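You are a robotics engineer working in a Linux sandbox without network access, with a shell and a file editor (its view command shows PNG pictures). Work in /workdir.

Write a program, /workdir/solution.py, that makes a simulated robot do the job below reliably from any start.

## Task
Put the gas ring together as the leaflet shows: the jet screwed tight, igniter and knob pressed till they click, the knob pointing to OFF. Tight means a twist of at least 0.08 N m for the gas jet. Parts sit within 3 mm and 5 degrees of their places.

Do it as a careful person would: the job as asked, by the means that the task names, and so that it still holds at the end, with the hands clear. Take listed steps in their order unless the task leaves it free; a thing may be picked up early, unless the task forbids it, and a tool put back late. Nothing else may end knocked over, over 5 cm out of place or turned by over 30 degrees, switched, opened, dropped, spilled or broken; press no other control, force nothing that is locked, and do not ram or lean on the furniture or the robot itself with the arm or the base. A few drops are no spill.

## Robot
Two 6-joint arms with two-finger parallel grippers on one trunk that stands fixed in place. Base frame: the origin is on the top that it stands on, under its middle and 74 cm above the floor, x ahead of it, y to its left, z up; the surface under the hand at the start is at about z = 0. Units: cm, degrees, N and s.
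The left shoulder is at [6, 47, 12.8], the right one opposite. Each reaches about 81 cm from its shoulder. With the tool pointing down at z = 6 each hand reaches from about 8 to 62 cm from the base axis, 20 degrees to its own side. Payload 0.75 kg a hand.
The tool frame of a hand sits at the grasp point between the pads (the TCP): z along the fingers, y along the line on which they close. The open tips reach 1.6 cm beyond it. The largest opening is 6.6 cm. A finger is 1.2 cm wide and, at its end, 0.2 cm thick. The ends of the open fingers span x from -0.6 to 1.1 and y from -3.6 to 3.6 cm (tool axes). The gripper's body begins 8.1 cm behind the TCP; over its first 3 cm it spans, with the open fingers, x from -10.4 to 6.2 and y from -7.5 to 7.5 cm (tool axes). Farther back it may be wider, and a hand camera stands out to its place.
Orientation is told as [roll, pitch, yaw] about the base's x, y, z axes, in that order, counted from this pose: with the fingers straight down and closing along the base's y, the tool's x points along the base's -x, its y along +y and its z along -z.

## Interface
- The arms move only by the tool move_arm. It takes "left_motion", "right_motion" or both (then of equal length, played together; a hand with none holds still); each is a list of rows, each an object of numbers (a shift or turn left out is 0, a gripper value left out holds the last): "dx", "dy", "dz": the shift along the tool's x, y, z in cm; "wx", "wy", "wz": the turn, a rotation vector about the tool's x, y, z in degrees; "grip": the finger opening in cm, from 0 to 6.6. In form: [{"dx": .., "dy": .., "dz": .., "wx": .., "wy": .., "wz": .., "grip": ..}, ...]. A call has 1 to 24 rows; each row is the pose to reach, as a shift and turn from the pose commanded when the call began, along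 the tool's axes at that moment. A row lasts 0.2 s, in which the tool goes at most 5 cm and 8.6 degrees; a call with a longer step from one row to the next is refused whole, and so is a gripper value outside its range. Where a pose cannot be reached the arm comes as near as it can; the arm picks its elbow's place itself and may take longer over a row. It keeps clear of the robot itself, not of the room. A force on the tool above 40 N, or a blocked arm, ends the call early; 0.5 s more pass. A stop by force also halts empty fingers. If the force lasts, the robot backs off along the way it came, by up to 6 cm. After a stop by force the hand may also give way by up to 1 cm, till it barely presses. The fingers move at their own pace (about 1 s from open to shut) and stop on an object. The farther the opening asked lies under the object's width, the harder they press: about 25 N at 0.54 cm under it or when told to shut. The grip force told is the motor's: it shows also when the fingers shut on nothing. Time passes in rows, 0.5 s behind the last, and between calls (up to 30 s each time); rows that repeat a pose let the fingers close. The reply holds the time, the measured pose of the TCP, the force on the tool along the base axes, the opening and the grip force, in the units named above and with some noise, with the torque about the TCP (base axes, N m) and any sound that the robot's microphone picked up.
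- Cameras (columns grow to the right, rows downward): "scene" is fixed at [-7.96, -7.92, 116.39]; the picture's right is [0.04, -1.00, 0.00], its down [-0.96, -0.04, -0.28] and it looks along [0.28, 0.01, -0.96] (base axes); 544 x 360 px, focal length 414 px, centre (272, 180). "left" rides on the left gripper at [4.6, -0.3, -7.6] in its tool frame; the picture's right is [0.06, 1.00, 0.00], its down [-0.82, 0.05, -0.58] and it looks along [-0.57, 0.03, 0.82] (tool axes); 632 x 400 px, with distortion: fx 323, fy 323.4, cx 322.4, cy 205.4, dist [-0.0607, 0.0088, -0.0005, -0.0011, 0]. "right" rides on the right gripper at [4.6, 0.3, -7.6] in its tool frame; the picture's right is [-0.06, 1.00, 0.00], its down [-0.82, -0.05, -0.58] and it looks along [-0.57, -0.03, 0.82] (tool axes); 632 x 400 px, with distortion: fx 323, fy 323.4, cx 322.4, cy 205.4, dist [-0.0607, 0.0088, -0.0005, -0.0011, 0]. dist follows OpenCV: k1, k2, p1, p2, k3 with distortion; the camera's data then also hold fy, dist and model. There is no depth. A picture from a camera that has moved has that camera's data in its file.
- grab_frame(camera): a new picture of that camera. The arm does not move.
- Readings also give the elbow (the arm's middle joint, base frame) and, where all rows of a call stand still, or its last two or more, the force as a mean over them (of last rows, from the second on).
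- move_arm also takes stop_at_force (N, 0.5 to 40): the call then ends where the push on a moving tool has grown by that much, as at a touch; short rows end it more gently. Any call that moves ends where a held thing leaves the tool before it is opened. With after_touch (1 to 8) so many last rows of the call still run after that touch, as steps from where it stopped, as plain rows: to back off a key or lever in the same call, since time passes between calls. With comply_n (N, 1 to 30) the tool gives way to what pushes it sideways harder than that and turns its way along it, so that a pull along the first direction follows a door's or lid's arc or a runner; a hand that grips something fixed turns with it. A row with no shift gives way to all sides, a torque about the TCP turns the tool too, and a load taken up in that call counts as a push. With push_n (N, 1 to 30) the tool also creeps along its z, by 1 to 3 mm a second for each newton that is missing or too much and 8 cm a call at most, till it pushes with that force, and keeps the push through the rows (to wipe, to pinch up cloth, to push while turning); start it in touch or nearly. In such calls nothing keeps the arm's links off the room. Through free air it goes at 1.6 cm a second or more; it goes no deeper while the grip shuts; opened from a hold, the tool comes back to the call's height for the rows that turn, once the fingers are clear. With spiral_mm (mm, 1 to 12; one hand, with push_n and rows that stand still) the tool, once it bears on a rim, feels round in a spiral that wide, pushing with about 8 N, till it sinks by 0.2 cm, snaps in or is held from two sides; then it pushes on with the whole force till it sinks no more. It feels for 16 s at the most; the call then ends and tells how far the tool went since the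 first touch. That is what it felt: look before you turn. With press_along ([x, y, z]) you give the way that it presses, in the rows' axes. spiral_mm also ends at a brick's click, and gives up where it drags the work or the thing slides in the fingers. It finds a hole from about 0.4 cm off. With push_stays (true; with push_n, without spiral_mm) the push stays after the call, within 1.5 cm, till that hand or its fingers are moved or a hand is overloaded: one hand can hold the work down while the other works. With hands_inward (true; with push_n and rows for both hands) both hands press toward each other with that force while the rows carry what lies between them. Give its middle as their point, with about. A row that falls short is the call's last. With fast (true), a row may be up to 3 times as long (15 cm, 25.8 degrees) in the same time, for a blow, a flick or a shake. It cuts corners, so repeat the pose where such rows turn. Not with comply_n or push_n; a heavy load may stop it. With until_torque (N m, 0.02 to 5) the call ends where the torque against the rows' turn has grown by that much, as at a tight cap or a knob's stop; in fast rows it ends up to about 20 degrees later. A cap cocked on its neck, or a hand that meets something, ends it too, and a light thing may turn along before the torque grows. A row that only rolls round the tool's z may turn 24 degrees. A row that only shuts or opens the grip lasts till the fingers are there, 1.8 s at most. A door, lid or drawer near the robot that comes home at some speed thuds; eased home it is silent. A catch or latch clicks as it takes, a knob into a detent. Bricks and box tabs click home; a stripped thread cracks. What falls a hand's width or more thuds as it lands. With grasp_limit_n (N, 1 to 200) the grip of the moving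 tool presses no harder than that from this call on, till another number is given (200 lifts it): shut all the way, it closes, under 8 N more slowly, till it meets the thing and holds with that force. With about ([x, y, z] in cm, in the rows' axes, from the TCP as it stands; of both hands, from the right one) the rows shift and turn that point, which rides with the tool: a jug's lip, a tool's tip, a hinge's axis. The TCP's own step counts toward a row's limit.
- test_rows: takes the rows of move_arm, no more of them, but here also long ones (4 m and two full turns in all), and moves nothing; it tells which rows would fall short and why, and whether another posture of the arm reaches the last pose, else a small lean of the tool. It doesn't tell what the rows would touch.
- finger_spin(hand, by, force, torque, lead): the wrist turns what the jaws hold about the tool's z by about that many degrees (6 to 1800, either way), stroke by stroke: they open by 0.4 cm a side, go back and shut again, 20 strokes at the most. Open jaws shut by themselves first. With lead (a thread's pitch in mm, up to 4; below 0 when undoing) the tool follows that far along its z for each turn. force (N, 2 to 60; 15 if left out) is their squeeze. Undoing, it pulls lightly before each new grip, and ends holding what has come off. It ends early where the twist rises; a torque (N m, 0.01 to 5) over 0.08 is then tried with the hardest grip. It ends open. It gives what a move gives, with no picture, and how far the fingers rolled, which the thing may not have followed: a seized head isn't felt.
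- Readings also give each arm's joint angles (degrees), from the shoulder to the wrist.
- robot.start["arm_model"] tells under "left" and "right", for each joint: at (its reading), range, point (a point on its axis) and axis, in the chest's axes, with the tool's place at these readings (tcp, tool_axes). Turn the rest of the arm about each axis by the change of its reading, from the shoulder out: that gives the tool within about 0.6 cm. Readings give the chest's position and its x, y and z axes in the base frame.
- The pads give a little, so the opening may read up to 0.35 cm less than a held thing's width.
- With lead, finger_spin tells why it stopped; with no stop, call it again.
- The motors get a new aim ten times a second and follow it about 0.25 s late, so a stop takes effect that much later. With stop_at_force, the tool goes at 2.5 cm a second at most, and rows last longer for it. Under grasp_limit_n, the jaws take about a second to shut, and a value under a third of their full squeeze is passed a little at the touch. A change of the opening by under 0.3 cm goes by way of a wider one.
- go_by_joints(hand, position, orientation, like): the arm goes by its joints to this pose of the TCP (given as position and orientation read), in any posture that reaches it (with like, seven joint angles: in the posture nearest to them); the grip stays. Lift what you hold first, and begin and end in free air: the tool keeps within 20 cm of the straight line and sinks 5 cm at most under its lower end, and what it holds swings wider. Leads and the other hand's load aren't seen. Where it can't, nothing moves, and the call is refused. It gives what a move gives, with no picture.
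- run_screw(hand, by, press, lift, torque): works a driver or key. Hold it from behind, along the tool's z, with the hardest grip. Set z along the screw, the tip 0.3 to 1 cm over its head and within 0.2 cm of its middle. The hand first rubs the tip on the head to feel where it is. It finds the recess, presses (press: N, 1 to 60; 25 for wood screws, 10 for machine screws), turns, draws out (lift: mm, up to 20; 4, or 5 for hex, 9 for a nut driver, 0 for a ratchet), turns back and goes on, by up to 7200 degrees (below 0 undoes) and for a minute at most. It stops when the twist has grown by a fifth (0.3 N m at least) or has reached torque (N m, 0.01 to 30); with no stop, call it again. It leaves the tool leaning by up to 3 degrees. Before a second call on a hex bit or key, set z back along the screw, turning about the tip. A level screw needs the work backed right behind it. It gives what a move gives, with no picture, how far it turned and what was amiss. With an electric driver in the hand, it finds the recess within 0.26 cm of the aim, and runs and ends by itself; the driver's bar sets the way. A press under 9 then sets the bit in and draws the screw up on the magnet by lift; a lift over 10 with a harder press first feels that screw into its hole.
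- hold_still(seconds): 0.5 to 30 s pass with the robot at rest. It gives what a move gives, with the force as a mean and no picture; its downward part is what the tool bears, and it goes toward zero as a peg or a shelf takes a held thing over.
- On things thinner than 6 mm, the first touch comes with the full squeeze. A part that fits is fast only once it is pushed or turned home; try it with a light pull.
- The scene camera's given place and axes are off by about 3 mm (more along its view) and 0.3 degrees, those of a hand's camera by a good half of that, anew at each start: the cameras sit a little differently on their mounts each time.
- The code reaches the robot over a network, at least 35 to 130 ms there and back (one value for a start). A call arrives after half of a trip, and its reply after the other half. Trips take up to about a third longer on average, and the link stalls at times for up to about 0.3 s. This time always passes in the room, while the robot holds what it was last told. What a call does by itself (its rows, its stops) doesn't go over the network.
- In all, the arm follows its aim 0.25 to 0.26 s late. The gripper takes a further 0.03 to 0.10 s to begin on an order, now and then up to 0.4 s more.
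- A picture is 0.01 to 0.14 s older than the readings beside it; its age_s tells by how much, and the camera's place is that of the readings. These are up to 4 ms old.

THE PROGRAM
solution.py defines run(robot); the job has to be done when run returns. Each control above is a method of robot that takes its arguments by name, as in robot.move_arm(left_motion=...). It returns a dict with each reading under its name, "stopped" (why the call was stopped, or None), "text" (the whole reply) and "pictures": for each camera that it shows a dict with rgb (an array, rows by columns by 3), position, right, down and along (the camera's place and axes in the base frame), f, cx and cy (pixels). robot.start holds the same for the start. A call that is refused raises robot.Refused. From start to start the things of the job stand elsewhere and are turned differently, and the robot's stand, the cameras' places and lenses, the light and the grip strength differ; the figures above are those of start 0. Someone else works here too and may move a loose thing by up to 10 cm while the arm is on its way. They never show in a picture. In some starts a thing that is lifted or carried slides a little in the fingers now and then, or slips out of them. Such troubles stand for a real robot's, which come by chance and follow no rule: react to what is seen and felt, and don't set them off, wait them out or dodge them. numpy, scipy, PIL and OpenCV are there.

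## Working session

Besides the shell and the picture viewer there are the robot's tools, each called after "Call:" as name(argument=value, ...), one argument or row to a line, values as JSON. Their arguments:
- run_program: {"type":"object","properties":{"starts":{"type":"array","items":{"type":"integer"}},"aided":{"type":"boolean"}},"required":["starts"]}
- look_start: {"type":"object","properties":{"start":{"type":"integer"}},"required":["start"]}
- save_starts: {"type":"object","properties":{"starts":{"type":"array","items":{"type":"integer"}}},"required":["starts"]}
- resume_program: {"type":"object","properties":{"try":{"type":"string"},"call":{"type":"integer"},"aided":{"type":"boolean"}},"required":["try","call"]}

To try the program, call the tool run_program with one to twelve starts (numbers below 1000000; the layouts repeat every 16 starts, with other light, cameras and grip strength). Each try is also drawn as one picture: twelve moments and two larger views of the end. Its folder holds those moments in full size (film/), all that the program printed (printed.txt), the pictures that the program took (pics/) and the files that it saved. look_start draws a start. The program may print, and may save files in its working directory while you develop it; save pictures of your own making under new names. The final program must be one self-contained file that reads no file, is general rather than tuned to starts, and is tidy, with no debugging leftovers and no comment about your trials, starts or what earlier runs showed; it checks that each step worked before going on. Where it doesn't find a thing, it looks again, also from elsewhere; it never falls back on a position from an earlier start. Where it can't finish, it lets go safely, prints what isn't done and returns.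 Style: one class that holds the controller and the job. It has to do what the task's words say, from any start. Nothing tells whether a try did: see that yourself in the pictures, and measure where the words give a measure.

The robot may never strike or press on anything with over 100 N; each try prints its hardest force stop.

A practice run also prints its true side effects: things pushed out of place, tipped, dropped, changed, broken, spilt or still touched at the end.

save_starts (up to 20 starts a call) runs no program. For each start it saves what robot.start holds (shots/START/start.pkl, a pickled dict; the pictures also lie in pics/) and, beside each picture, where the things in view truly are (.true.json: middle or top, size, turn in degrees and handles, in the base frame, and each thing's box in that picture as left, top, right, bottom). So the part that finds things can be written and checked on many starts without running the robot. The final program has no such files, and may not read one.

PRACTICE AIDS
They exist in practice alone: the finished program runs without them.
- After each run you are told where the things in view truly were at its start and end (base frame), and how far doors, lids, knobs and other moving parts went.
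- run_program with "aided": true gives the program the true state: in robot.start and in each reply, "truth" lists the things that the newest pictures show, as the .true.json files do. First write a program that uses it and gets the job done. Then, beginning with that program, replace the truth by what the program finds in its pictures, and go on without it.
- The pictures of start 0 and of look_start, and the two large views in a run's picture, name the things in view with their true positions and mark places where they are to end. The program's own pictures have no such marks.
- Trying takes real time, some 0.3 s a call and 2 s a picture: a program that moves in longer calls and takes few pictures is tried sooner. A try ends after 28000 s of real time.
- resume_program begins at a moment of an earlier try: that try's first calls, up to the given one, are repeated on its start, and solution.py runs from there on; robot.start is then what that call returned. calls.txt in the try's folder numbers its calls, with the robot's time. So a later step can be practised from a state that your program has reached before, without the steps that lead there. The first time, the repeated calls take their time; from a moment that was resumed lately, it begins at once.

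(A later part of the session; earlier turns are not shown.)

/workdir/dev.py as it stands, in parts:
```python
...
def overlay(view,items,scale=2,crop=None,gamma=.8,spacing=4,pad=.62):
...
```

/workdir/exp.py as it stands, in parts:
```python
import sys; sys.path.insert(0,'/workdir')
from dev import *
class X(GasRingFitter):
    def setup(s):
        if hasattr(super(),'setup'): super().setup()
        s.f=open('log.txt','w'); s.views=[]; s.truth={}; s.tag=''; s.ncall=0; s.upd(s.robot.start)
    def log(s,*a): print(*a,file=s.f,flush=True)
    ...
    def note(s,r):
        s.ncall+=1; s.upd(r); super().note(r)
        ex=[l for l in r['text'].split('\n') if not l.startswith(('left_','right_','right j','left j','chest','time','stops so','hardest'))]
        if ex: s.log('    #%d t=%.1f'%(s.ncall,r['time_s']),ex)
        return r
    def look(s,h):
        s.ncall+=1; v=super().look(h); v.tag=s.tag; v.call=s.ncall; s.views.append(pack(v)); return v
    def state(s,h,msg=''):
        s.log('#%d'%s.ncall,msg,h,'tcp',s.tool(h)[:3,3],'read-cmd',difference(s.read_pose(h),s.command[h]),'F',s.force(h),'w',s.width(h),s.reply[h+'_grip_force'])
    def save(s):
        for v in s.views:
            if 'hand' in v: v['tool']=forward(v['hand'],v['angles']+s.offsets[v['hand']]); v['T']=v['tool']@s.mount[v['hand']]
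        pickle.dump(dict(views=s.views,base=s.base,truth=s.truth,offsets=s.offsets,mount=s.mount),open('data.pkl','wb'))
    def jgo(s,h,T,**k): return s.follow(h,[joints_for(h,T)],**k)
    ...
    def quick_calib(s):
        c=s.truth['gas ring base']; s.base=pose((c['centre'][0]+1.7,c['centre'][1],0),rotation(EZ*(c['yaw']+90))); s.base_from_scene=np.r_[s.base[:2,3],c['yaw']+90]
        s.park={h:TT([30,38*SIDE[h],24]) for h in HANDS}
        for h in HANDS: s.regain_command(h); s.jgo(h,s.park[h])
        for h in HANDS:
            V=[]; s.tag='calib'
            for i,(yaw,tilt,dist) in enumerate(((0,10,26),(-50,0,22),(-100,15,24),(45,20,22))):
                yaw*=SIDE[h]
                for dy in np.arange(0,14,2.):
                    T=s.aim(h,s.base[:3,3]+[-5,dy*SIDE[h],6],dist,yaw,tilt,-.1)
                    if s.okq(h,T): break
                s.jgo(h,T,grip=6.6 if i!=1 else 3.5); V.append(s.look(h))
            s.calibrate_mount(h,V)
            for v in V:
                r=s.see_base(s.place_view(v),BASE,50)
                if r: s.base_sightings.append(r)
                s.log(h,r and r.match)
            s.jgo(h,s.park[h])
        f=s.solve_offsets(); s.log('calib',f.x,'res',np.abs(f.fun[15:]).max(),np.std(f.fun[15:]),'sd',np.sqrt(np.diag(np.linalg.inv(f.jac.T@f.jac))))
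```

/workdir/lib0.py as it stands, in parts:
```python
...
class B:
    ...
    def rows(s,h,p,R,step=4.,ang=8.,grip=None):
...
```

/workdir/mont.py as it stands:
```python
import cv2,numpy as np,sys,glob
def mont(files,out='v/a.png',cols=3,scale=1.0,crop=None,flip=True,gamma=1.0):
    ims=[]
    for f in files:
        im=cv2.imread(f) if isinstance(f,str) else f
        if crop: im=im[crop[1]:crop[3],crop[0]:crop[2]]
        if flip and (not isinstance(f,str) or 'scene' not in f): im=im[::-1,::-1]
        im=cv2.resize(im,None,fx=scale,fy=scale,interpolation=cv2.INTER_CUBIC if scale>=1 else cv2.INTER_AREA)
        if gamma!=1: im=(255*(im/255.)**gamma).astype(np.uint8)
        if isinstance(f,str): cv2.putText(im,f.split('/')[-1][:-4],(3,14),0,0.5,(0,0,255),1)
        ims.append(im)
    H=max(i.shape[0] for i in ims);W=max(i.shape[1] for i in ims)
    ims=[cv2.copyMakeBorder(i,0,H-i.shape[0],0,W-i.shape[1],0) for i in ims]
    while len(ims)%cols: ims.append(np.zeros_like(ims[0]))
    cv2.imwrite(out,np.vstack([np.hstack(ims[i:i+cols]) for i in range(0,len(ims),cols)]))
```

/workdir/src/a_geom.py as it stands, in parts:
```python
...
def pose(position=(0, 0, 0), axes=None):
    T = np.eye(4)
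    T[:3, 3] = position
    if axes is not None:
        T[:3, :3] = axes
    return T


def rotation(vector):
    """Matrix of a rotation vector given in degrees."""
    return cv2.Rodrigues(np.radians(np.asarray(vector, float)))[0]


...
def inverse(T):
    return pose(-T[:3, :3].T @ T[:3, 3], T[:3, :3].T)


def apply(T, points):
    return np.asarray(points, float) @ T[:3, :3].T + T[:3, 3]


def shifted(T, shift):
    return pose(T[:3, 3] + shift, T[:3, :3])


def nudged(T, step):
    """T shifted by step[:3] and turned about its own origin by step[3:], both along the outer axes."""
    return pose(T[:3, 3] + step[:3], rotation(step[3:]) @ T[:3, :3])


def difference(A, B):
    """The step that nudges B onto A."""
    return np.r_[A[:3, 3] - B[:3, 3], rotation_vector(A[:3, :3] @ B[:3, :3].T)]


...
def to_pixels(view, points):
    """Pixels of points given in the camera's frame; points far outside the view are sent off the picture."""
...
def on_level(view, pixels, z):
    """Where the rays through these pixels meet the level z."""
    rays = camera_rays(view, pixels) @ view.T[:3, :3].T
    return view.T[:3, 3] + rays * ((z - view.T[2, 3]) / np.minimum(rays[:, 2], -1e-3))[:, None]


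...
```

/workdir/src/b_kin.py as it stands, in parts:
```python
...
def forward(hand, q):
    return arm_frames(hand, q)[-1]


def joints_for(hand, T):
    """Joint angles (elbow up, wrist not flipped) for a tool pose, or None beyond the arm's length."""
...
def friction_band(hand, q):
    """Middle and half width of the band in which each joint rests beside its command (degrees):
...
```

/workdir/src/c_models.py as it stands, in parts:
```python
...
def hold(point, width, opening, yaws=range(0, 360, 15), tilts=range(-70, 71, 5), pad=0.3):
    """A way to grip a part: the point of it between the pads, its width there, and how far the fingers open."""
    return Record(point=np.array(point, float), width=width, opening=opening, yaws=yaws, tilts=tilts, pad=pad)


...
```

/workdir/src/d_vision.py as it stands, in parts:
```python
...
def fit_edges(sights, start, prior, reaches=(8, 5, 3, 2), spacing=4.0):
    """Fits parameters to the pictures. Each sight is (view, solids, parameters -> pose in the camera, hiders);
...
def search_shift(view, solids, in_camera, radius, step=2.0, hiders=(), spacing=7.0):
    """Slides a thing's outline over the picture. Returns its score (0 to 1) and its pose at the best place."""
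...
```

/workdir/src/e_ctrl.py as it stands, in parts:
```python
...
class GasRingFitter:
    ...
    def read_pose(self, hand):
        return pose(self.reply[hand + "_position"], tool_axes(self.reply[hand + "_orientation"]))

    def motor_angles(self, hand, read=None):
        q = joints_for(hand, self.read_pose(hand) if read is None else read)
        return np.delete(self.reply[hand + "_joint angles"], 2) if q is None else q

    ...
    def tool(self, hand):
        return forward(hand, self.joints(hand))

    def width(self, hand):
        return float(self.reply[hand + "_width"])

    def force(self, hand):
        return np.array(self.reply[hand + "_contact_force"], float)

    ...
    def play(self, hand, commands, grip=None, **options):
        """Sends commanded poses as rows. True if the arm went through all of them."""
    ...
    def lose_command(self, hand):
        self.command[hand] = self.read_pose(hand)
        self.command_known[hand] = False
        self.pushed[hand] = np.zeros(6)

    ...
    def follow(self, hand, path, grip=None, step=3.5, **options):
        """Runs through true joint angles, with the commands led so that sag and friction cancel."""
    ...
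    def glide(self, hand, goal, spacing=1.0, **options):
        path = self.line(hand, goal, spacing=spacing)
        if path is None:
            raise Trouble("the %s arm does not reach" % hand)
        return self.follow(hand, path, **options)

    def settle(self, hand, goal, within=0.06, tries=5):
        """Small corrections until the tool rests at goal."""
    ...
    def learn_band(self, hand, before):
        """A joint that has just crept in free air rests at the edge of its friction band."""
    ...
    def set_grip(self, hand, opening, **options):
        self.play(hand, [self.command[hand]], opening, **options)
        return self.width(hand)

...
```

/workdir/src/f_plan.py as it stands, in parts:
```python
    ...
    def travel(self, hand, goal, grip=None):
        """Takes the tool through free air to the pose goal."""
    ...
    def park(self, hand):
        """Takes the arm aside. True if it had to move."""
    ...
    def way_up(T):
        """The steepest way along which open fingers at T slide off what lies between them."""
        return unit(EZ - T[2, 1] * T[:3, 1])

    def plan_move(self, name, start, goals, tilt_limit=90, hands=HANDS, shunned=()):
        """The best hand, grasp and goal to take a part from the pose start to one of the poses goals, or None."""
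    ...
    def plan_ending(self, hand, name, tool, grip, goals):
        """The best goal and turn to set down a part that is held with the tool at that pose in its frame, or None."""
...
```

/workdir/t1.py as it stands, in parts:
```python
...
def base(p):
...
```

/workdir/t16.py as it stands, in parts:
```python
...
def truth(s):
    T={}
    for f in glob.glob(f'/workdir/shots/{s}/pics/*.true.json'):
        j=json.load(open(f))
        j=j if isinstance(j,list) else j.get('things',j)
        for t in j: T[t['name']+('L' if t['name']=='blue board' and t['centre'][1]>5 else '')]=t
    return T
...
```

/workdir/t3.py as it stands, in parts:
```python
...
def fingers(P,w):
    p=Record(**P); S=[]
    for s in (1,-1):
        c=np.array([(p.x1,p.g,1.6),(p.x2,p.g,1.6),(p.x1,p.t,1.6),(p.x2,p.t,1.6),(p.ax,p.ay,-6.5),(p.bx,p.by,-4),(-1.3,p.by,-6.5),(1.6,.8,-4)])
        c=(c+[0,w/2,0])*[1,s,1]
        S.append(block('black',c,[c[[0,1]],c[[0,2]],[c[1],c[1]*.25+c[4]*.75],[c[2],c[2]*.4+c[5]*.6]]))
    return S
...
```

```bash
cd /workdir && cat > src/g_see.py <<'E'

    # ------------------------------------------------------------ measuring

    def hiders(self, view, without=None):
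        """What may stand between this camera and the thing named without."""
        back = inverse(view.T)
        things = [(PARTS[name].solids, back @ T) for name, T in self.places.items() if name != without]
        things += [] if without is None else [(BASE, back @ self.base)]
        things = [(solids, T) for solids, T in things if T[2, 3] > 0 and np.hypot(*T[:2, 3]) < 1.5 * T[2, 3] + 15]
        load = self.load.get(view.hand)
        if load and load.name != without:
            things.append((PARTS[load.name].solids, inverse(self.mount[view.hand]) @ load.in_tool))
        return things

    def refine(self, name, T, views, spread, reaches=(8, 5, 3, 2, 2), axes=np.eye(3), hidden=True):
        """Fits a part's pose to pictures. spread: how far it may be off along and about axes.
        The pose holds for the last picture; the others may be out by the calibration's error."""
        part = PARTS[name]
        middle = pose(part.height / 2 * EZ)
        start, back = T @ middle, inverse(middle)

        def place(x):
            return nudged(start, np.r_[axes @ x[:3], axes @ x[3:6]]) @ back

        def in_view(number):
            camera, slack = inverse(views[number].T), slice(6 + 3 * number, 9 + 3 * number)
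            return lambda x: camera @ shifted(place(x), x[slack] if number < len(views) - 1 else 0)

        spread = np.r_[spread, np.full(3 * len(views) - 3, 0.12)]
        sights = [(view, part.solids, in_view(n), self.hiders(view, name) if hidden else ()) for n, view in enumerate(views)]
        x, covariance, matches = fit_edges(sights, np.zeros(len(spread)), lambda x: x / spread, reaches, 4.0 if part.radius > 5 else 2.5)
        return Record(T=place(x), step=x[:6], error=np.sqrt(np.diag(covariance))[:6], matches=matches, share=matches[-1].share)

    def slid_to_fit(self, name, T, view, distance):
        """The pose, up to that far from T at the same height, where the part's outline fits the picture best."""
        part, seen = PARTS[name], inverse(view.T) @ T
        radius = distance * view.lens[0, 0] / np.linalg.norm(seen[:3, 3])
        score, found = search_shift(view, part.solids, seen, radius, max(2.0, radius / 20), self.hiders(view, name), 4.0 + part.radius / 2)
        middle = apply(T, part.height / 2 * EZ)
        pixel = to_pixels(view, apply(found, [part.height / 2 * EZ]))
        return score, shifted(T, on_level(view, pixel, middle[2])[0] - middle)

    def measure_load(self, hand, view):
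        """Where the held part sits between the fingers."""
        load = self.load[hand]
        fit = self.refine(load.name, view.tool @ load.in_tool, [view], (0.25, 0.08, 0.12, 1.5, 5, 2), axes=view.tool[:3, :3], hidden=False)
        load.in_tool = inverse(view.tool) @ fit.T
        return fit

    def measure_base(self, view):
        """The base's pose as this picture shows it, or None."""
        camera, hiders = inverse(view.T), self.hiders(view)
        sights = [(view, BASE, lambda x: camera @ nudged(self.base, x), hiders)]
        for name in self.fitted:
            on_base = inverse(self.base) @ self.places[name]
            sights.append((view, PARTS[name].solids, lambda x, T=on_base: camera @ nudged(self.base, x) @ T,
                           self.hiders(view, name)))
        x, covariance, matches = fit_edges(sights, np.zeros(6), lambda x: x / (0.3, 0.3, 0.15, 0.3, 0.3, 0.6), (10, 6, 4, 2, 2))
        return Record(T=nudged(self.base, x), step=x, error=np.sqrt(np.diag(covariance)), matches=matches)
E
cat > exp2.py <<'E'
import sys; sys.path.insert(0,'/workdir')
from exp import *
class Y(X):
    def setup(s):
        super().setup(); s.places={}; s.load=dict.fromkeys(HANDS); s.fitted=[]; s.boards=[]; s.bt={}; s.upd(s.robot.start)
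    def upd(s,r):
        for t in r.get('truth') or []: s.truth[t['name']+('L' if t['name']=='blue board' and t['centre'][1]>5 else '')]=t
    KEEP='offsets mount command command_known pushed band_error base base_sightings base_from_scene places load fitted boards wall leaflet ncall truth'.split()
    def check(s,label,**extra):
        pickle.dump(({k:getattr(s,k) for k in s.KEEP},extra),open(f'state_{s.ncall}.pkl','wb')); s.log('CHECKPOINT',s.ncall,label)
    def restore(s,path):
        d,extra=pickle.load(open('/workdir/runs/'+path,'rb')); vars(s).update(d); s.upd(s.robot.start); return Record(**extra)
    def tpose(s,k):
        t=s.truth[k]; return pose(t['centre'],rotation(EZ*(t['yaw']+90)))@pose((0,0,-PARTS[k].height/2))
    def begin(s):
        s.quick_calib(); del s.park
        s.wall=s.base[1,3]+66.5; s.leaflet=pose(s.base[:3,3]+[24.5,0,0])
        s.boards=[pose((*t['centre'][:2],0),rotation(EZ*(t['yaw']+90))) for k,t in s.truth.items() if 'board' in k]
        s.places={k:s.tpose(k) for k in PARTS if k in s.truth}
    def shot(s,view,items,label):
        cv2.imwrite(f'o{s.ncall:03d}_{label}.jpg',overlay(view,items,scale=1.5)[::-1,::-1])
    def rel(s,k):
        t=s.truth[k]; c=s.truth['gas ring base']; B=pose((c['centre'][0]+1.7,c['centre'][1],0),rotation(EZ*(c['yaw']+90)))
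        return k,apply(inverse(B),t['centre']),'yaw',t['yaw']-c['yaw'],'tilt',t['tilt'],t['foot_top_z']
    def pick(s,name,goals,limit=35,hands=HANDS):
        part=PARTS[name]
        for _ in range(4):
            s.places[name]=s.tpose(name); t0=dict(s.truth[name])
            plan=s.plan_move(name,s.places[name],goals,limit,hands); h=plan.hand; g=plan.grasp
            T=s.places[name]@g.tool; s.log('PICK',name,h,'yaw',g.yaw,'tilt',g.tilt,'cost',plan.cost)
            if s.tool(OTHER[h])[1,3]*SIDE[OTHER[h]]<25: s.park(OTHER[h])
            s.travel(h,shifted(T,HOVER*EZ),g.hold.opening); s.play(h,[s.command[h]]); v=s.look(h)
            if np.linalg.norm(np.subtract(t0['centre'],s.truth[name]['centre']))<.5: break
        sc,P=s.slid_to_fit(name,s.places[name],v,1.0)
        fit=s.refine(name,P,[v],(.3,.3,.1,.3,.3,5) if t0['tilt']<2 else (.3,.3,.3,10,10,5)); s.log(' seen',sc,difference(fit.T,s.places[name]),fit.error,fit.matches); s.shot(v,[(part.solids,fit.T)],'hover')
        P=s.places[name]=fit.T; T=P@g.tool
        up=s.way_up(T); s.glide(h,shifted(T,1.6*up)); s.settle(h,shifted(T,1.6*up),.1,3); s.glide(h,T,spacing=.5); s.state(h,' down %s'%difference(T,s.tool(h))); s.settle(h,T,.1,2)
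        s.state(h,' settled %s'%difference(T,s.tool(h))); s.set_grip(h,0); s.state(h,' shut %s'%difference(T,s.tool(h)))
        s.load[h]=Record(name=name,in_tool=inverse(s.tool(h))@P,hold=g.hold); del s.places[name]
        s.glide(h,shifted(T,3*EZ)); s.state(h,' lifted %s'%difference(shifted(T,3*EZ),s.tool(h))); v=s.look(h); fit=s.measure_load(h,v); s.log(' inhand',fit.step,fit.error,fit.matches,s.truth[name]['tilt']); s.shot(v,[(part.solids,fit.T)],'held')
        return h
    def bring(s,h,above=.25):
        load=s.load[h]; name=load.name; part=PARTS[name]; seat=s.base@pose(part.seat)
        end=s.plan_ending(h,name,inverse(load.in_tool),load.hold,[seat]); on_base=inverse(s.base)@end.pose
        T=shifted(end.pose@inverse(load.in_tool),(part.entry+2)*EZ); s.travel(h,T); s.settle(h,T,.15,2)
        for hh in (above+.4,above):
            v=s.look(h); fit=s.measure_load(h,v); b=s.measure_base(v)
            s.log(' load',fit.step,fit.error,fit.matches,'\n  base',b.step,b.error,b.matches,'\n  off',difference(fit.T,b.T@on_base),s.rel(name)); s.shot(v,[(part.solids,fit.T),(BASE,b.T)],'bring')
            goal=b.T@on_base@inverse(load.in_tool); T=shifted(goal,(part.entry+hh)*EZ)
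            s.glide(h,T,spacing=.5); s.settle(h,T,.07,4); s.state(h,' at %s'%difference(T,s.tool(h)))
        return goal,on_base
    def show(s,h,goal,msg): s.state(h,f' {msg} {difference(s.tool(h),goal)} tq {s.reply[h+"_wrist_torque"]}')
    def release(s,h,on_base,extra=1.2):
        load=s.load[h]; s.set_grip(h,min(load.hold.width+extra,6.6)); s.load[h]=None; s.places[load.name]=s.base@on_base; s.fitted.append(load.name)
        s.glide(h,shifted(s.tool(h),3.5*EZ)); v=s.look(h); fit=s.refine(load.name,s.places[load.name],[v],(.3,.3,.3,3,3,5)); s.shot(v,[(PARTS[load.name].solids,fit.T)],'done')
        s.log(' RESULT',s.rel(load.name),'seen',fit.step,fit.matches)
E
cat > solution.py <<'E'
import sys; sys.path.insert(0,'/workdir')
from exp2 import *
def run(robot):
    s=Y(robot)
    try:
        s.begin(); s.check('calibrated')
        name='gas jet'; h=s.pick(name,[s.base@pose(PARTS[name].seat)],0)
        goal,ob=s.bring(h); s.check('jet above',goal=goal,ob=ob,h=h)
        s.log(s.reply['text'])
        s.play(h,[s.command[h]]*8,push_n=4); s.show(h,goal,'pushed'); s.log(s.rel(name)); s.look(h)
        for i in range(3):
            s.note(robot.finger_spin(hand=h,by=720,force=20,torque=.12,lead=1.0)); s.lose_command(h); s.show(h,goal,'spun'); s.log(s.rel(name)); s.look(h)
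            if 'twist' in s.reply['text'] or s.reply['stopped']: break
        s.log(s.reply['text'])
        s.release(h,ob); s.check('jet done')
    finally: s.save()
E
```

```text
(no output)
```

Call:
run_program(
  starts=[2],
  aided=true,
)

```text
start 2: the program ran to its end; ended at 96 s after 55 calls; force stops 0; side effects: none; picture: runs/006_start2/film.png
truly, at the start (base frame, cm): gas ring base middle [35.0, 4.0, 3.8], turned -90.0 degrees; drip bowl middle [48.7, -36.3, 1.9], turned 149.0 degrees; burner body middle [28.7, -31.5, 2.7], turned -65.0 degrees; flame crown middle [19.1, -21.1, 1.3], turned 148.0 degrees; burner cover middle [22.0, -40.8, 0.7], turned -102.0 degrees; pan support middle [34.4, 39.1, 3.4], turned 126.0 degrees; gas jet middle [15.7, 24.0, 0.9], turned -134.0 degrees; igniter middle [30.8, 19.3, 1.7], turned -6.0 degrees; control knob middle [17.4, 13.1, 1.2], turned 66.0 degrees; blue board middle [37.1, -28.2, 0.5], turned -72.0 degrees; leaflet middle [60.5, 4.0, 13.3], turned -90.0 degrees; blue board middle [33.9, 34.4, 1.0], turned -106.0 degrees
truly, at the end (base frame, cm): gas ring base middle [35.0, 4.0, 3.8], turned -90.0 degrees; drip bowl middle [48.7, -36.3, 1.9], turned 149.0 degrees; burner body middle [28.7, -31.5, 2.7], turned -65.0 degrees; flame crown middle [19.1, -21.1, 1.3], turned 148.0 degrees; burner cover middle [22.0, -40.8, 0.7], turned -102.0 degrees; pan support middle [34.4, 39.1, 3.4], turned 126.0 degrees; gas jet middle [34.0, 0.9, 5.5], turned 179.0 degrees; control knob middle [17.4, 13.1, 1.2], turned 66.0 degrees; leaflet middle [60.5, 4.0, 13.3], turned -90.0 degrees; blue board middle [37.1, -28.2, 0.5], turned -72.0 degrees; blue board middle [33.9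, 34.4, 1.0], turned -106.0 degrees
```

```bash
cd /workdir/runs/006_start2 && cut -c1-420 log.txt | tail -n +10; ls; tail -8 calls.txt | cut -c1-200
```

```text
CHECKPOINT 24 calibrated
PICK gas jet left yaw 330 tilt 0 cost 0.9690229959129193
 seen 0.5432254144893855 [-0.33 -0.06 -0.03 -0.01  0.02  0.  ] [0.01 0.03 0.07 0.3  0.29 5.  ] [namespace(share=np.float64(0.6081081081081081), count=45)]
#31  down [0.03 0.16 0.   0.14 0.22 0.11] left tcp [15.34 23.78  1.89] read-cmd [ 0.06  0.06 -0.01  0.28 -0.19  0.23] F [ 0.7 -0.1  1.9] w 3.4 0.0
#33  settled [-0.01  0.12 -0.14  0.67 -0.3  -0.37] left tcp [15.38 23.82  2.03] read-cmd [-0.13  0.18 -0.41  0.98  0.58 -0.46] F [ 1.8 -3.7 -1.2] w 3.4 0.2
#34  shut [-0.07  0.04 -0.1   0.77 -0.28 -0.68] left tcp [15.44 23.9   1.99] read-cmd [-0.07  0.26 -0.45  0.88  0.57 -0.16] F [ 1.4 -2.5  0. ] w 1.58 32.9
#35  lifted [ 0.03  0.01  0.09  0.18  0.11 -0.64] left tcp [15.34 23.94  4.81] read-cmd [-0.21  0.59 -0.83  1.36  0.69  0.41] F [ 1.3  0.6 -1.9] w 1.58 33.5
 inhand [ 0.13  0.05  0.03 -0.21  0.82  0.01] [0.03 0.01 0.05 0.97 1.34 2.  ] [namespace(share=np.float64(0.9148936170212766), count=43)] 1
 load [-0.01  0.01  0.09 -0.02  0.25  0.  ] [0.03 0.01 0.06 1.2  1.3  2.  ] [namespace(share=np.float64(0.7021276595744681), count=33)] 
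  base [ 0.07  0.11  0.06  0.18 -0.05  0.11] [0.01 0.01 0.01 0.09 0.09 0.04] [namespace(share=np.float64(0.8113207547169812), count=129)] 
  off [-0.01 -0.23  2.99 -0.01 -0.22 -0.37] ('gas jet', array([ 0. , -0.2,  9.2]), 'yaw', -33.0, 'tilt', 1, [8.4, 10.1])
#45  at [-0.04  0.09 -0.05  0.22  0.06 -0.07] left tcp [36.57  3.73  9.15] read-cmd [-0.14  0.02 -1.92  1.69  1.33  0.01] F [ 2.  -3.4 -1.1] w 1.57 33.0
 load [-0.02 -0.    0.03  0.03  0.13 -0.  ] [0.03 0.01 0.06 1.21 1.19 2.  ] [namespace(share=np.float64(0.6458333333333334), count=31)] 
  base [ 0.09  0.09  0.04  0.07 -0.07  0.16] [0.01 0.02 0.02 0.13 0.12 0.08] [namespace(share=np.float64(0.8083333333333333), count=97)] 
  off [ 0.06 -0.19  1.53  0.04  0.02 -0.05] ('gas jet', array([ 0.1, -0.2,  7.8]), 'yaw', -33.0, 'tilt', 1, [6.9, 8.7])
#48  at [ 0.03  0.03  0.05  0.14 -0.1   0.02] left tcp [36.5   3.81  8.65] read-cmd [-0.29  0.35 -2.42  2.49  1.69 -0.08] F [ 0.1 -0.7 -2.1] w 1.57 33.2
CHECKPOINT 48 jet above
time_s: 70.9
left_position: [36.63, 3.35, 8.43]
left_orientation: [2.2, -2.4, -65.1]
left_contact_force: [0.1, -0.7, -2.1]
left_wrist_torque: [-0.03, -0.04, -0.02]
left_width: 1.57
left_grip_force: 33.2
left_joint angles: [55.6, 36.9, 0.0, 62.4, -1.9, 78.0, -9.1]
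left_elbow: [18.56, 28.24, 33.13]
right_position: [30.05, -38.13, 23.95]
right_orientation: [-0.2, -0.2, -0.1]
right_contact_force: [0.8, -0.1, 0.3]
right_wrist_torque: [0.0, 0.0, 0.04]
right_width: 6.6
right_grip_force: 0.1
right_joint angles: [20.4, -19.5, 0.0, 107.9, -0.3, 91.5, 20.5]
right_elbow: [1.99, -48.56, 43.23]
left joints allow a turn about the tool's z of: [160.0, -180.0]
chest position: [0.0, 0.01, 12.8]
chest axes: [[1.0, 0.0, 0.0], [0.0, 1.0, 0.0], [0.0, 0.0, 1.0]]
#49  pushed [ 0.25 -0.45  0.83 -1.53 -0.93 -0.  ] tq [0.17, 0.08, 0.04] left tcp [36.79  3.39  8.43] read-cmd [0. 0. 0. 0. 0. 0.] F [ 1.2 -3.   6.1] w 1.57 33.0
('gas jet', array([ 0.3, -0.6,  7.1]), 'yaw', -33.0, 'tilt', 2, [6.3, 8.0])
    #51 t=93.4 ['fingers rolled: 140.0', 'strokes: 2', 'stopped: the grip shut on nothing']
#51  spun [-0.13 -0.01  0.65 -1.48 -1.07 11.58] tq [0.06, 0.04, -0.02] left tcp [36.4   3.83  8.26] read-cmd [0. 0. 0. 0. 0. 0.] F [ 0.3 -1.6  1.5] w 0.0 25.7
('gas jet', array([-2.7, -3.1,  5.5]), 'yaw', 269.0, 'tilt', 143, [4.1, 6.8])
time_s: 93.4
left_position: [36.52, 3.35, 8.06]
left_orientation: [2.3, -4.7, -53.7]
left_contact_force: [0.3, -1.6, 1.5]
left_mean force: [0.4, -0.28, 0.29]
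left_wrist_torque: [0.06, 0.04, -0.02]
left_width: 0.0
left_grip_force: 25.7
left_joint angles: [56.0, 35.4, 0.0, 65.7, -2.5, 74.3, 2.9]
left_elbow: [18.35, 28.4, 33.56]
right_position: [30.03, -38.17, 23.98]
right_orientation: [-0.2, -0.4, -0.2]
right_contact_force: [-1.0, 1.7, -0.1]
right_mean force: [0.42, 0.25, -0.05]
right_wrist_torque: [0.01, 0.01, 0.0]
right_width: 6.6
right_grip_force: 0.0
right_joint angles: [20.4, -19.7, 0.0, 107.9, -0.3, 91.5, 20.5]
right_elbow: [1.71, -48.6, 42.93]
chest position: [0.0, 0.01, 12.8]
chest axes: [[1.0, 0.0, 0.0], [0.0, 1.0, 0.0], [0.0, 0.0, 1.0]]
fingers rolled: 140.0
strokes: 2
stopped: the grip shut on nothing
 RESULT ('gas jet', array([-2.7, -3.1,  5.5]), 'yaw', 269.0, 'tilt', 143, [4.1, 6.8]) seen [-0.23 -0.24 -0.01 -0.58  0.44  0.  ] [namespace(share=np.float64(0.16666666666666666), count=9)]
CHECKPOINT 55 jet done
calls.txt
data.pkl
film
film.png
log.txt
o027_hover.jpg
o036_held.jpg
o040_bring.jpg
o046_bring.jpg
o055_done.jpg
pics
printed.txt
solution.py
state_24.pkl
state_48.pkl
state_55.pkl
48 70.9 s move_arm
49 73.1 s move_arm
50 73.2 s grab_frame
51 93.4 s finger_spin
52 93.5 s grab_frame
53 94.8 s move_arm
54 96.2 s move_arm
55 96.3 s grab_frame
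```

```bash
cd /workdir && python - <<'E'
s=open('exp2.py').read()
s=s.replace('''tq {s.reply[h+"_wrist_torque"]}')''','''tq {s.reply[h+"_wrist_torque"]} q {s.motor_angles(h)} e {s.motor_angles(h)-(joints_for(h,s.command[h]) if joints_for(h,s.command[h]) is not None else 0)}')''')
open('exp2.py','w').write(s)
s=open('exp.py').read()
s=s.replace("s.log('#%d'%s.ncall,msg,h,'tcp',s.tool(h)[:3,3],'read-cmd',difference(s.read_pose(h),s.command[h]),'F',s.force(h),'w',s.width(h),s.reply[h+'_grip_force'])","s.log('#%d'%s.ncall,msg,'F',s.force(h),'w',s.width(h),s.reply[h+'_grip_force'])")
open('exp.py','w').write(s)
E
cat > solution.py <<'E'
import sys; sys.path.insert(0,'/workdir')
from exp2 import *
def run(robot):
    s=Y(robot); e=s.restore('006_start2/state_48.pkl'); h,goal,ob=e.h,e.goal,e.ob; name='gas jet'
    s.show(h,goal,'start'); s.log(s.band_error[h],s.pushed[h],friction_band(h,s.motor_angles(h)))
    for z in (.9,.7,.5,.3,.1,-.2,-.6):
        s.glide(h,shifted(goal,z*EZ),spacing=.25); s.show(h,goal,'z%.1f'%z); s.log(s.rel(name))
    s.check('jet on',goal=goal,ob=ob,h=h)
    for i in range(3):
        s.note(robot.finger_spin(hand=h,by=720,force=20,torque=.12,lead=1.0)); s.lose_command(h); s.show(h,goal,'spun'); s.log(s.rel(name)); s.look(h)
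        if 'twist' in s.reply['text'] or s.reply['stopped']: break
    s.release(h,ob); s.check('jet done')
E
```

```text
(no output)
```

Call:
resume_program(
  try="006_start2",
  call=48,
  aided=true,
)

```text
start 2: the program ran to its end; ended at 225 s after 14 calls; force stops 0; side effects: none; picture: runs/007_start2/film.png
truly, at the start (base frame, cm): gas ring base middle [35.0, 4.0, 3.8], turned -90.0 degrees; drip bowl middle [48.7, -36.3, 1.9], turned 149.0 degrees; burner body middle [28.7, -31.5, 2.7], turned -65.0 degrees; flame crown middle [19.1, -21.1, 1.3], turned 148.0 degrees; burner cover middle [22.0, -40.8, 0.7], turned -102.0 degrees; pan support middle [34.4, 39.1, 3.4], turned 126.0 degrees; gas jet middle [15.7, 24.0, 0.9], turned -134.0 degrees; igniter middle [30.8, 19.3, 1.7], turned -6.0 degrees; control knob middle [17.4, 13.1, 1.2], turned 66.0 degrees; blue board middle [37.1, -28.2, 0.5], turned -72.0 degrees; leaflet middle [60.5, 4.0, 13.3], turned -90.0 degrees; blue board middle [33.9, 34.4, 1.0], turned -106.0 degrees
truly, at the end (base frame, cm): gas ring base middle [35.0, 4.0, 3.8], turned -90.0 degrees; drip bowl middle [48.7, -36.3, 1.9], turned 149.0 degrees; burner body middle [28.7, -31.5, 2.7], turned -65.0 degrees; flame crown middle [19.1, -21.1, 1.3], turned 148.0 degrees; burner cover middle [22.0, -40.8, 0.7], turned -102.0 degrees; pan support middle [34.4, 39.1, 3.4], turned 126.0 degrees; gas jet middle [36.7, 4.0, 6.5], turned -110.0 degrees; control knob middle [17.4, 13.1, 1.2], turned 66.0 degrees; leaflet middle [60.5, 4.0, 13.3], turned -90.0 degrees; blue board middle [37.1, -28.2, 0.5], turned -72.0 degrees; blue board middle [33.9, 34.4, 1.0], turned -106.0 degrees
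```

```bash
cd /workdir/runs/ && cat $(ls -d 0* | tail -1)/log.txt | cut -c1-300
```

```text
#48  start [-0.05 -0.04  1.04 -0.14  0.1  -0.02] tq [-0.02, -0.04, -0.01] q [55.63 36.78 62.58 -1.82 77.92 -9.09] e [ 0.07  2.19  0.71 -0.01  0.11 -0.02] F [-0.2 -1.3 -1.3] w 1.59 33.1
[[-0.    0.   -0.19  0.14  0.22  0.16]
 [-0.07  0.26 -0.38 -0.05 -0.26 -0.17]] [-1. -1. -1.  1. -1. -1.] (array([ 0.  ,  1.11,  0.55, -0.01,  0.16,  0.  ]), array([0.18, 0.81, 0.48, 0.18, 0.25, 0.2 ]))
#49  z0.9 [-0.01  0.11  0.82  0.13  0.01 -0.  ] tq [0.06, 0.07, -0.03] q [55.59 36.76 63.03 -2.05 77.66 -9.07] e [ 0.04  0.19  0.24  0.07  0.03 -0.06] F [ 0.3 -0.8  0.4] w 1.59 33.4
('gas jet', array([0. , 0. , 7.1]), 'yaw', -33.0, 'tilt', 1, [6.3, 8.0])
#50  z0.7 [-0.    0.08  0.54  0.31  0.1   0.  ] tq [0.07, -0.1, -0.01] q [55.61 37.11 62.96 -2.09 77.57 -9.04] e [-0.19  0.34  0.7  -0.15  0.27 -0.05] F [-3.1  6.1  0.1] w 1.59 32.7
('gas jet', array([0. , 0. , 6.8]), 'yaw', -33.0, 'tilt', 0, [6.0, 7.7])
#51  z0.5 [-0.    0.08  0.55  0.4   0.14 -0.01] tq [0.18, -0.1, -0.03] q [55.62 37.18 62.8  -2.1  77.75 -9.04] e [-0.2   2.32 -0.47 -0.27  0.89 -0.04] F [ 2.9 -2.9  0.7] w 1.59 32.9
('gas jet', array([0. , 0. , 6.8]), 'yaw', -33.0, 'tilt', 0, [6.0, 7.7])
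#52  z0.3 [-0.01  0.1   0.54 -0.27 -0.31  0.06] tq [0.16, 0.05, -0.04] q [55.61 36.5  64.04 -2.08 76.4  -9.  ] e [-0.21  1.7   0.16 -0.37  0.47  0.02] F [ 1.1 -0.9  3.9] w 1.59 33.6
('gas jet', array([0. , 0. , 6.8]), 'yaw', -33.0, 'tilt', 0, [6.0, 7.7])
#53  z0.1 [-0.    0.11  0.53 -0.32 -0.22  0.06] tq [0.19, 0.0, 0.04] q [55.56 36.51 64.03 -1.97 76.4  -9.08] e [-0.28 -0.39  1.05 -0.36  0.04  0.02] F [-5.2  9.   8.1] w 1.59 32.5
('gas jet', array([0. , 0. , 6.8]), 'yaw', -33.0, 'tilt', 0, [6.0, 7.7])
#54  z-0.2 [ 0.02  0.05  0.49 -0.1   0.    0.03] tq [0.19, 0.05, 0.02] q [55.55 36.91 63.42 -1.92 76.93 -9.11] e [-0.35 -0.82  0.49 -0.3   1.08 -0.03] F [-6.3 10.2 13.5] w 1.59 32.5
('gas jet', array([0. , 0. , 6.8]), 'yaw', -34.0, 'tilt', 0, [6.0, 7.7])
#55  z-0.6 [ 0.22 -0.31 -0.31 -1.02 -0.59  0.14] tq [0.18, 0.13, 0.03] q [55.58 37.33 64.25 -1.86 74.58 -9.01] e [-0.39 -1.02 -0.29 -0.18  0.28  0.04] F [-1.   4.4 17.8] w 1.55 32.4
('gas jet', array([0. , 0. , 6.8]), 'yaw', -41.0, 'tilt', 0, [6.0, 7.7])
CHECKPOINT 55 jet on
    #56 t=144.5 ['fingers rolled: 680.0', 'strokes: 7']
#56  spun [  -0.04    0.21    0.49    0.11   -3.5  -143.11] tq [0.04, 0.03, 0.0] q [  55.35   37.46   62.43   -1.52   78.52 -152.56] e [0. 0. 0. 0. 0. 0.] F [ 0.2 -0.7  1. ] w 4.51 0.0
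('gas jet', array([0. , 0. , 6.6]), 'yaw', 12.0, 'tilt', 0, [5.8, 7.5])
    #58 t=221.8 ['fingers rolled: 399.0', 'strokes: 6', 'stopped: the twist at the wrist rose to the torque asked for']
#58  spun [ -0.17   0.16  -0.01  -0.23  -0.85 -85.66] tq [0.05, -0.01, -0.02] q [ 55.24  38.01  62.44  -0.82  78.47 -95.31] e [0. 0. 0. 0. 0. 0.] F [ 0.4 -0.8  0.2] w 6.58 0.0
('gas jet', array([0. , 0. , 6.5]), 'yaw', -20.0, 'tilt', 0, [5.6, 7.3])
 RESULT ('gas jet', array([0. , 0. , 6.5]), 'yaw', -20.0, 'tilt', 0, [5.6, 7.3]) seen [-0.02  0.07  0.13 -1.12  0.33  0.  ] [namespace(share=np.float64(0.8285714285714286), count=58)]
CHECKPOINT 62 jet done
```

```bash
cd /workdir && cat >> src/b_kin.py <<'E'


def jacobian(hand, q):
    """The tool's step (cm, degrees) for one degree of each joint."""
    T = forward(hand, q)
    return np.array([difference(forward(hand, q + d), T) for d in 0.01 * np.eye(6)]).T / 0.01
E
cat > t18.py <<'E'
from dev import *
R=[]
for l in open('runs/007_start2/log.txt'):
    m=re.search(r'tq \[(.*?)\] q \[(.*?)\] e \[(.*?)\] F \[(.*?)\]',l)
    if m and 'spun' not in l: R.append([np.array(x.replace(',',' ').split(),float) for x in m.groups()])
tau=[];E=[]
for tq,q,e,F in R:
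    J=jacobian('left',q); tau.append(J[:3].T@F*.01*57.3+J[3:].T@tq); E.append(e)
tau=np.array(tau);E=np.array(E)
for j in range(6):
    p=np.polyfit(E[:,j],tau[:,j],1); print(j,p,np.std(tau[:,j]-np.polyval(p,E[:,j])),tau[:,j],E[:,j])
E
python t18.py
python - <<'E'
s=open('/workdir/exp.py').read()
s=s.replace("s.ncall+=1; s.upd(r); super().note(r)","s.ncall+=1; s.upd(r); super().note(r)").replace("    def look(s,h):","""    def play(s,h,*a,**k):
        ok=super().play(h,*a,**k)
        if s.command_known[h]: s.rec.append((h,s.motor_angles(h),joints_for(h,s.command[h]),s.force(h),s.reply[h+'_wrist_torque']))
        return ok
    def look(s,h):""").replace("s.views=[];","s.views=[]; s.rec=[];").replace("dict(views=s.views,","dict(rec=s.rec,views=s.views,")
open('/workdir/exp.py','w').write(s)
E
cat > solution.py <<'E'
import sys; sys.path.insert(0,'/workdir')
from exp2 import *
def run(robot):
    s=Y(robot); e=s.restore('007_start2/state_62.pkl'); h='left'; name='gas jet'
    P=s.base@pose((0,0,5.62)); T=s.tool(h); T=pose(P[:3,3]+[0.08,0.08,1.85],rotation(EZ*-60)@TOOL_DOWN)
    s.travel(h,shifted(T,2*EZ),3.4); s.glide(h,T,spacing=.5); s.show(h,T,'at')
    for tq in (.1,.15,.2,.3,.45,.7):
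        s.note(robot.finger_spin(hand=h,by=60,force=20,torque=tq,lead=1.0)); s.lose_command(h); s.show(h,T,'spun %s'%tq); s.log(s.rel(name))
    s.save()
E
```

```text
0 [2.44 0.18] 0.1677888765839675 [ 0.5   0.14 -0.51 -0.34 -0.16 -0.54 -0.4  -0.95] [ 0.07  0.04 -0.19 -0.2  -0.21 -0.28 -0.35 -0.39]
1 [ 1.97 -3.72] 2.2019247007188762 [ 0.61 -0.16  0.28 -0.48 -1.98 -3.65 -6.42 -9.1 ] [ 2.19  0.19  0.34  2.32  1.7  -0.39 -0.82 -1.02]
2 [ 2.36 -1.48] 1.1011917687691306 [ 0.12 -0.24  1.68 -1.13 -1.38  0.32 -0.9  -4.16] [ 0.71  0.24  0.7  -0.47  0.16  1.05  0.49 -0.29]
3 [ 0.84 -0.03] 0.13806518111624613 [ 0.16  0.05 -0.29 -0.34 -0.16 -0.29 -0.25 -0.41] [-0.01  0.07 -0.15 -0.27 -0.37 -0.36 -0.3  -0.18]
4 [0.34 0.56] 1.0977234598612315 [-0.22 -0.08  1.36 -0.72 -0.15  2.14  2.45  0.82] [0.11 0.03 0.27 0.89 0.47 0.04 1.08 0.28]
5 [ 0.36 -0.  ] 0.024239548934445056 [-0.01 -0.03 -0.02 -0.04 -0.05  0.03  0.01  0.02] [-0.02 -0.06 -0.05 -0.04  0.02  0.02 -0.03  0.04]
```

Call:
resume_program(
  try="007_start2",
  call=62,
  aided=true,
)

```text
start 2: the program ran to its end; ended at 315 s after 9 calls; force stops 0; side effects: none; picture: runs/008_start2/film.png
truly, at the start (base frame, cm): gas ring base middle [35.0, 4.0, 3.8], turned -90.0 degrees; drip bowl middle [48.7, -36.3, 1.9], turned 149.0 degrees; burner body middle [28.7, -31.5, 2.7], turned -65.0 degrees; flame crown middle [19.1, -21.1, 1.3], turned 148.0 degrees; burner cover middle [22.0, -40.8, 0.7], turned -102.0 degrees; pan support middle [34.4, 39.1, 3.4], turned 126.0 degrees; gas jet middle [15.7, 24.0, 0.9], turned -134.0 degrees; igniter middle [30.8, 19.3, 1.7], turned -6.0 degrees; control knob middle [17.4, 13.1, 1.2], turned 66.0 degrees; blue board middle [37.1, -28.2, 0.5],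 turned -72.0 degrees; leaflet middle [60.5, 4.0, 13.3], turned -90.0 degrees; blue board middle [33.9, 34.4, 1.0], turned -106.0 degrees
truly, at the end (base frame, cm): gas ring base middle [35.1, 3.9, 3.8], turned -90.0 degrees; drip bowl middle [48.7, -36.3, 1.9], turned 149.0 degrees; burner body middle [28.7, -31.5, 2.7], turned -65.0 degrees; flame crown middle [19.1, -21.1, 1.3], turned 148.0 degrees; burner cover middle [22.0, -40.8, 0.7], turned -102.0 degrees; pan support middle [34.4, 39.1, 3.4], turned 126.0 degrees; gas jet middle [36.8, 3.9, 6.5], turned -123.0 degrees; control knob middle [17.4, 13.1, 1.2], turned 66.0 degrees; leaflet middle [60.5, 4.0, 13.3], turned -90.0 degrees; blue board middle [37.1, -28.2, 0.5], turned -72.0 degrees; blue board middle [33.9, 34.4, 1.0], turned -106.0 degrees
```

```bash
cd /workdir/runs/ && cat $(ls -d 0* | tail -1)/log.txt | cut -c1-300; tail -3 007_start2/calls.txt
```

```text
#65  at [ 0.08 -0.03  0.06 -0.2   0.01 -0.17] tq [0.05, 0.08, -0.01] q [55.8  38.47 61.72 -2.6  78.76 -9.6 ] e [-0.35  0.32 -0.04  0.31  0.33 -0.49] F [ 0.5 -0.7  1.2] w 3.37 0.1
    #66 t=242.9 ['fingers rolled: 8.0', 'strokes: 2', 'stopped: the twist at the wrist rose to the torque asked for']
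#66  spun 0.1 [  0.01  -0.08  -0.19   0.13  -0.11 -21.29] tq [0.03, 0.02, 0.03] q [ 56.    38.72  61.75  -2.9   78.65 -30.46] e [0. 0. 0. 0. 0. 0.] F [ 1.  -0.2  0.4] w 2.72 0.0
('gas jet', array([0. , 0. , 6.5]), 'yaw', -25.0, 'tilt', 0, [5.6, 7.3])
    #67 t=251.4 ['fingers rolled: 60.0', 'strokes: 1']
#67  spun 0.15 [ -0.18  -0.11  -0.36   0.12  -0.06 -80.97] tq [-0.09, -0.02, -0.03] q [ 56.17  38.57  62.35  -2.85  78.17 -89.99] e [0. 0. 0. 0. 0. 0.] F [ 0.  -0.6 -1.3] w 2.61 0.1
('gas jet', array([0. , 0. , 6.5]), 'yaw', -27.0, 'tilt', 0, [5.6, 7.3])
    #68 t=259.6 ['fingers rolled: 60.0', 'strokes: 1']
#68  spun 0.2 [  -0.08    0.14   -0.15    0.19    0.57 -140.83] tq [0.02, 0.06, 0.01] q [  55.98   38.46   62.13   -2.99   78.89 -150.02] e [0. 0. 0. 0. 0. 0.] F [ 0.7  0.3 -0.3] w 2.6 0.1
('gas jet', array([0. , 0. , 6.5]), 'yaw', -29.0, 'tilt', 0, [5.6, 7.3])
    #69 t=274.0 ['fingers rolled: 60.0', 'strokes: 1']
#69  spun 0.3 [   0.41    0.1    -0.09    0.19    0.23 -139.95] tq [-0.05, -0.02, -0.03] q [  55.54   38.99   61.07   -2.92   79.18 -149.59] e [0. 0. 0. 0. 0. 0.] F [ 0.1 -0.3 -0.1] w 2.67 0.0
('gas jet', array([0. , 0. , 6.5]), 'yaw', -31.0, 'tilt', 0, [5.6, 7.3])
    #70 t=287.4 ['fingers rolled: 60.0', 'strokes: 1']
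#70  spun 0.45 [   0.56    0.21   -0.16    0.37    0.49 -138.65] tq [-0.06, -0.05, -0.02] q [  55.41   39.15   60.93   -3.11   79.33 -148.39] e [0. 0. 0. 0. 0. 0.] F [-1.7  2.  -0.2] w 2.68 0.0
('gas jet', array([0. , 0. , 6.5]), 'yaw', -31.0, 'tilt', 0, [5.6, 7.3])
    #71 t=314.5 ['fingers rolled: 60.0', 'strokes: 2']
#71  spun 0.7 [   0.28   -0.31    0.42    0.9     0.28 -117.41] tq [0.0, 0.01, 0.02] q [  56.14   39.46   59.26   -3.51   80.57 -126.37] e [0. 0. 0. 0. 0. 0.] F [ 1.3 -1.3 -0.9] w 4.47 0.1
('gas jet', array([-0. ,  0. ,  6.5]), 'yaw', -33.0, 'tilt', 0, [5.6, 7.3])
60 223.2 s move_arm
61 224.6 s move_arm
62 224.7 s grab_frame
```

```bash
cd /workdir
python - <<'E'
s=open('/workdir/exp2.py').read()
a=s.index("    def bring("); b=s.index("    def show(")
s=s[:a]+'''    def lower(s,h,goal,heights):
        for z in heights:
            before=s.motor_angles(h); s.glide(h,shifted(goal,z*EZ),spacing=.5); s.learn_band(h,before); s.show(h,goal,'low%.2f'%z)
    def press(s,h,depth,step=.25,**k):
        n=int(np.ceil(abs(depth)/step)); C=s.command[h]
        return s.play(h,[shifted(C,-depth*(i+1)/n*EZ) for i in range(n)],**k)
    def bring(s,h,off=(0,0,0)):
        load=s.load[h]; name=load.name; part=PARTS[name]; seat=s.base@pose(part.seat)
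        end=s.plan_ending(h,name,inverse(load.in_tool),load.hold,[seat]); on_base=inverse(s.base)@end.pose
        goal=end.pose@inverse(load.in_tool); s.travel(h,shifted(goal,(part.entry+3)*EZ)); s.lower(h,goal,[part.entry+2.2])
        for hs in ((1.5,1.0),(.65,.35,.1)):
            v=s.look(h); fit=s.measure_load(h,v); b=s.measure_base(v)
            s.log(' load',fit.step,[(round(m.share,2),m.count) for m in fit.matches+b.matches],'base',b.step,b.error[:3],'\\n  off',difference(fit.T,b.T@on_base),s.rel(name)); s.shot(v,[(part.solids,fit.T),(BASE,b.T)],'bring')
            goal=shifted(b.T@on_base@inverse(load.in_tool),off); s.lower(h,goal,part.entry+np.array(hs))
        return goal,on_base
'''+s[b:]
s=s.replace(''' tq {s.reply[h+"_wrist_torque"]} q {s.motor_angles(h)} e {s.motor_angles(h)-(joints_for(h,s.command[h]) if joints_for(h,s.command[h]) is not None else 0)}')''',"')")
s=s.replace("return k,apply(inverse(B),t['centre']),'yaw',t['yaw']-c['yaw'],'tilt',t['tilt'],t['foot_top_z']","return f\"{k} {apply(inverse(B),t['centre'])} yaw {t['yaw']-c['yaw']} tilt {t['tilt']} {t['foot_top_z']}\"")
s=s.replace("fit.error,fit.matches","fit.error,round(fit.share,2)").replace("fit.step,fit.matches","fit.step,round(fit.share,2)")
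s=s.replace("s.glide(h,shifted(T,1.6*up)); s.settle(h,shifted(T,1.6*up),.1,3); s.glide(h,T,spacing=.5); s.state(h,' down %s'%difference(T,s.tool(h))); s.settle(h,T,.1,2)\n        s.state(h,' settled %s'%difference(T,s.tool(h))); ",
"[(s.glide(h,shifted(T,z*up),spacing=.5),s.show(h,T,'down')) for z in (2.2,1.6,1.1,0)]\n        ")
open('/workdir/exp2.py','w').write(s)
E
cat > solution.py <<'E'
import sys; sys.path.insert(0,'/workdir')
from exp2 import *
def run(robot):
    s=Y(robot); e=s.restore('007_start2/state_62.pkl')
    try:
      for name in list(PARTS)[1:5]:
        part=PARTS[name]
        h=s.pick(name,[s.base@pose(part.seat)])
        goal,ob=s.bring(h); s.check(name+' above',goal=goal,ob=ob,h=h)
        s.press(h,part.entry+.1); s.show(h,goal,'pressed'); s.log(s.rel(name))
        for i in range(4 if name=='igniter' else 1):
            s.press(h,.6); s.show(h,goal,'pressed'); s.log(s.rel(name))
        if difference(s.tool(h),goal)[2]>.4:
            s.play(h,[s.command[h]]*4,push_n=10,spiral_mm=4); s.show(h,goal,'spiral'); s.log(s.rel(name))
        s.release(h,ob); s.check(name+' done')
    finally: s.save()
E
```

```text
(no output)
```

Call:
resume_program(
  try="007_start2",
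  call=62,
  aided=true,
)

```text
start 2: the program crashed; ended at 244 s after 13 calls; force stops 0; side effects: ring bowl is still touched; picture: runs/009_start2/film.png
truly, at the start (base frame, cm): gas ring base middle [35.0, 4.0, 3.8], turned -90.0 degrees; drip bowl middle [48.7, -36.3, 1.9], turned 149.0 degrees; burner body middle [28.7, -31.5, 2.7], turned -65.0 degrees; flame crown middle [19.1, -21.1, 1.3], turned 148.0 degrees; burner cover middle [22.0, -40.8, 0.7], turned -102.0 degrees; pan support middle [34.4, 39.1, 3.4], turned 126.0 degrees; gas jet middle [15.7, 24.0, 0.9], turned -134.0 degrees; igniter middle [30.8, 19.3, 1.7], turned -6.0 degrees; control knob middle [17.4, 13.1, 1.2], turned 66.0 degrees; blue board middle [37.1, -28.2, 0.5], turned -72.0 degrees; leaflet middle [60.5, 4.0, 13.3], turned -90.0 degrees; blue board middle [33.9, 34.4, 1.0], turned -106.0 degrees
truly, at the end (base frame, cm): gas ring base middle [35.0, 4.0, 3.8], turned -90.0 degrees; drip bowl middle [48.5, -36.4, 4.7], turned 149.0 degrees; burner body middle [28.7, -31.5, 2.7], turned -65.0 degrees; flame crown middle [19.1, -21.1, 1.3], turned 148.0 degrees; burner cover middle [22.0, -40.8, 0.7], turned -102.0 degrees; pan support middle [34.4, 39.1, 3.4], turned 126.0 degrees; gas jet middle [36.7, 4.0, 6.5], turned -110.0 degrees; control knob middle [17.4, 13.1, 1.2], turned 66.0 degrees; blue board middle [37.1, -28.2, 0.5], turned -72.0 degrees; blue board middle [33.9, 34.4, 1.0], turned -106.0 degrees; leaflet middle [60.5, 4.0, 13.3], turned -90.0 degrees
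Traceback (most recent call last):
  File "solution.py", line 9, in run
    goal,ob=s.bring(h); s.check(name+' above',goal=goal,ob=ob,h=h)
            ~~~~~~~^^^
  File "/workdir/exp2.py", line 51, in bring
    goal=end.pose@inverse(load.in_tool); s.travel(h,shifted(goal,(part.entry+3)*EZ)); s.lower(h,goal,[part.entry+2.2])
                                         ~~~~~~~~^^^^^^^^^^^^^^^^^^^^^^^^^^^^^^^^^^^
  File "/tmp/_all_1000.py", line 927, in travel
    raise Trouble("no free way for the %s arm" % hand)
dev.Trouble: no free way for the right arm
```

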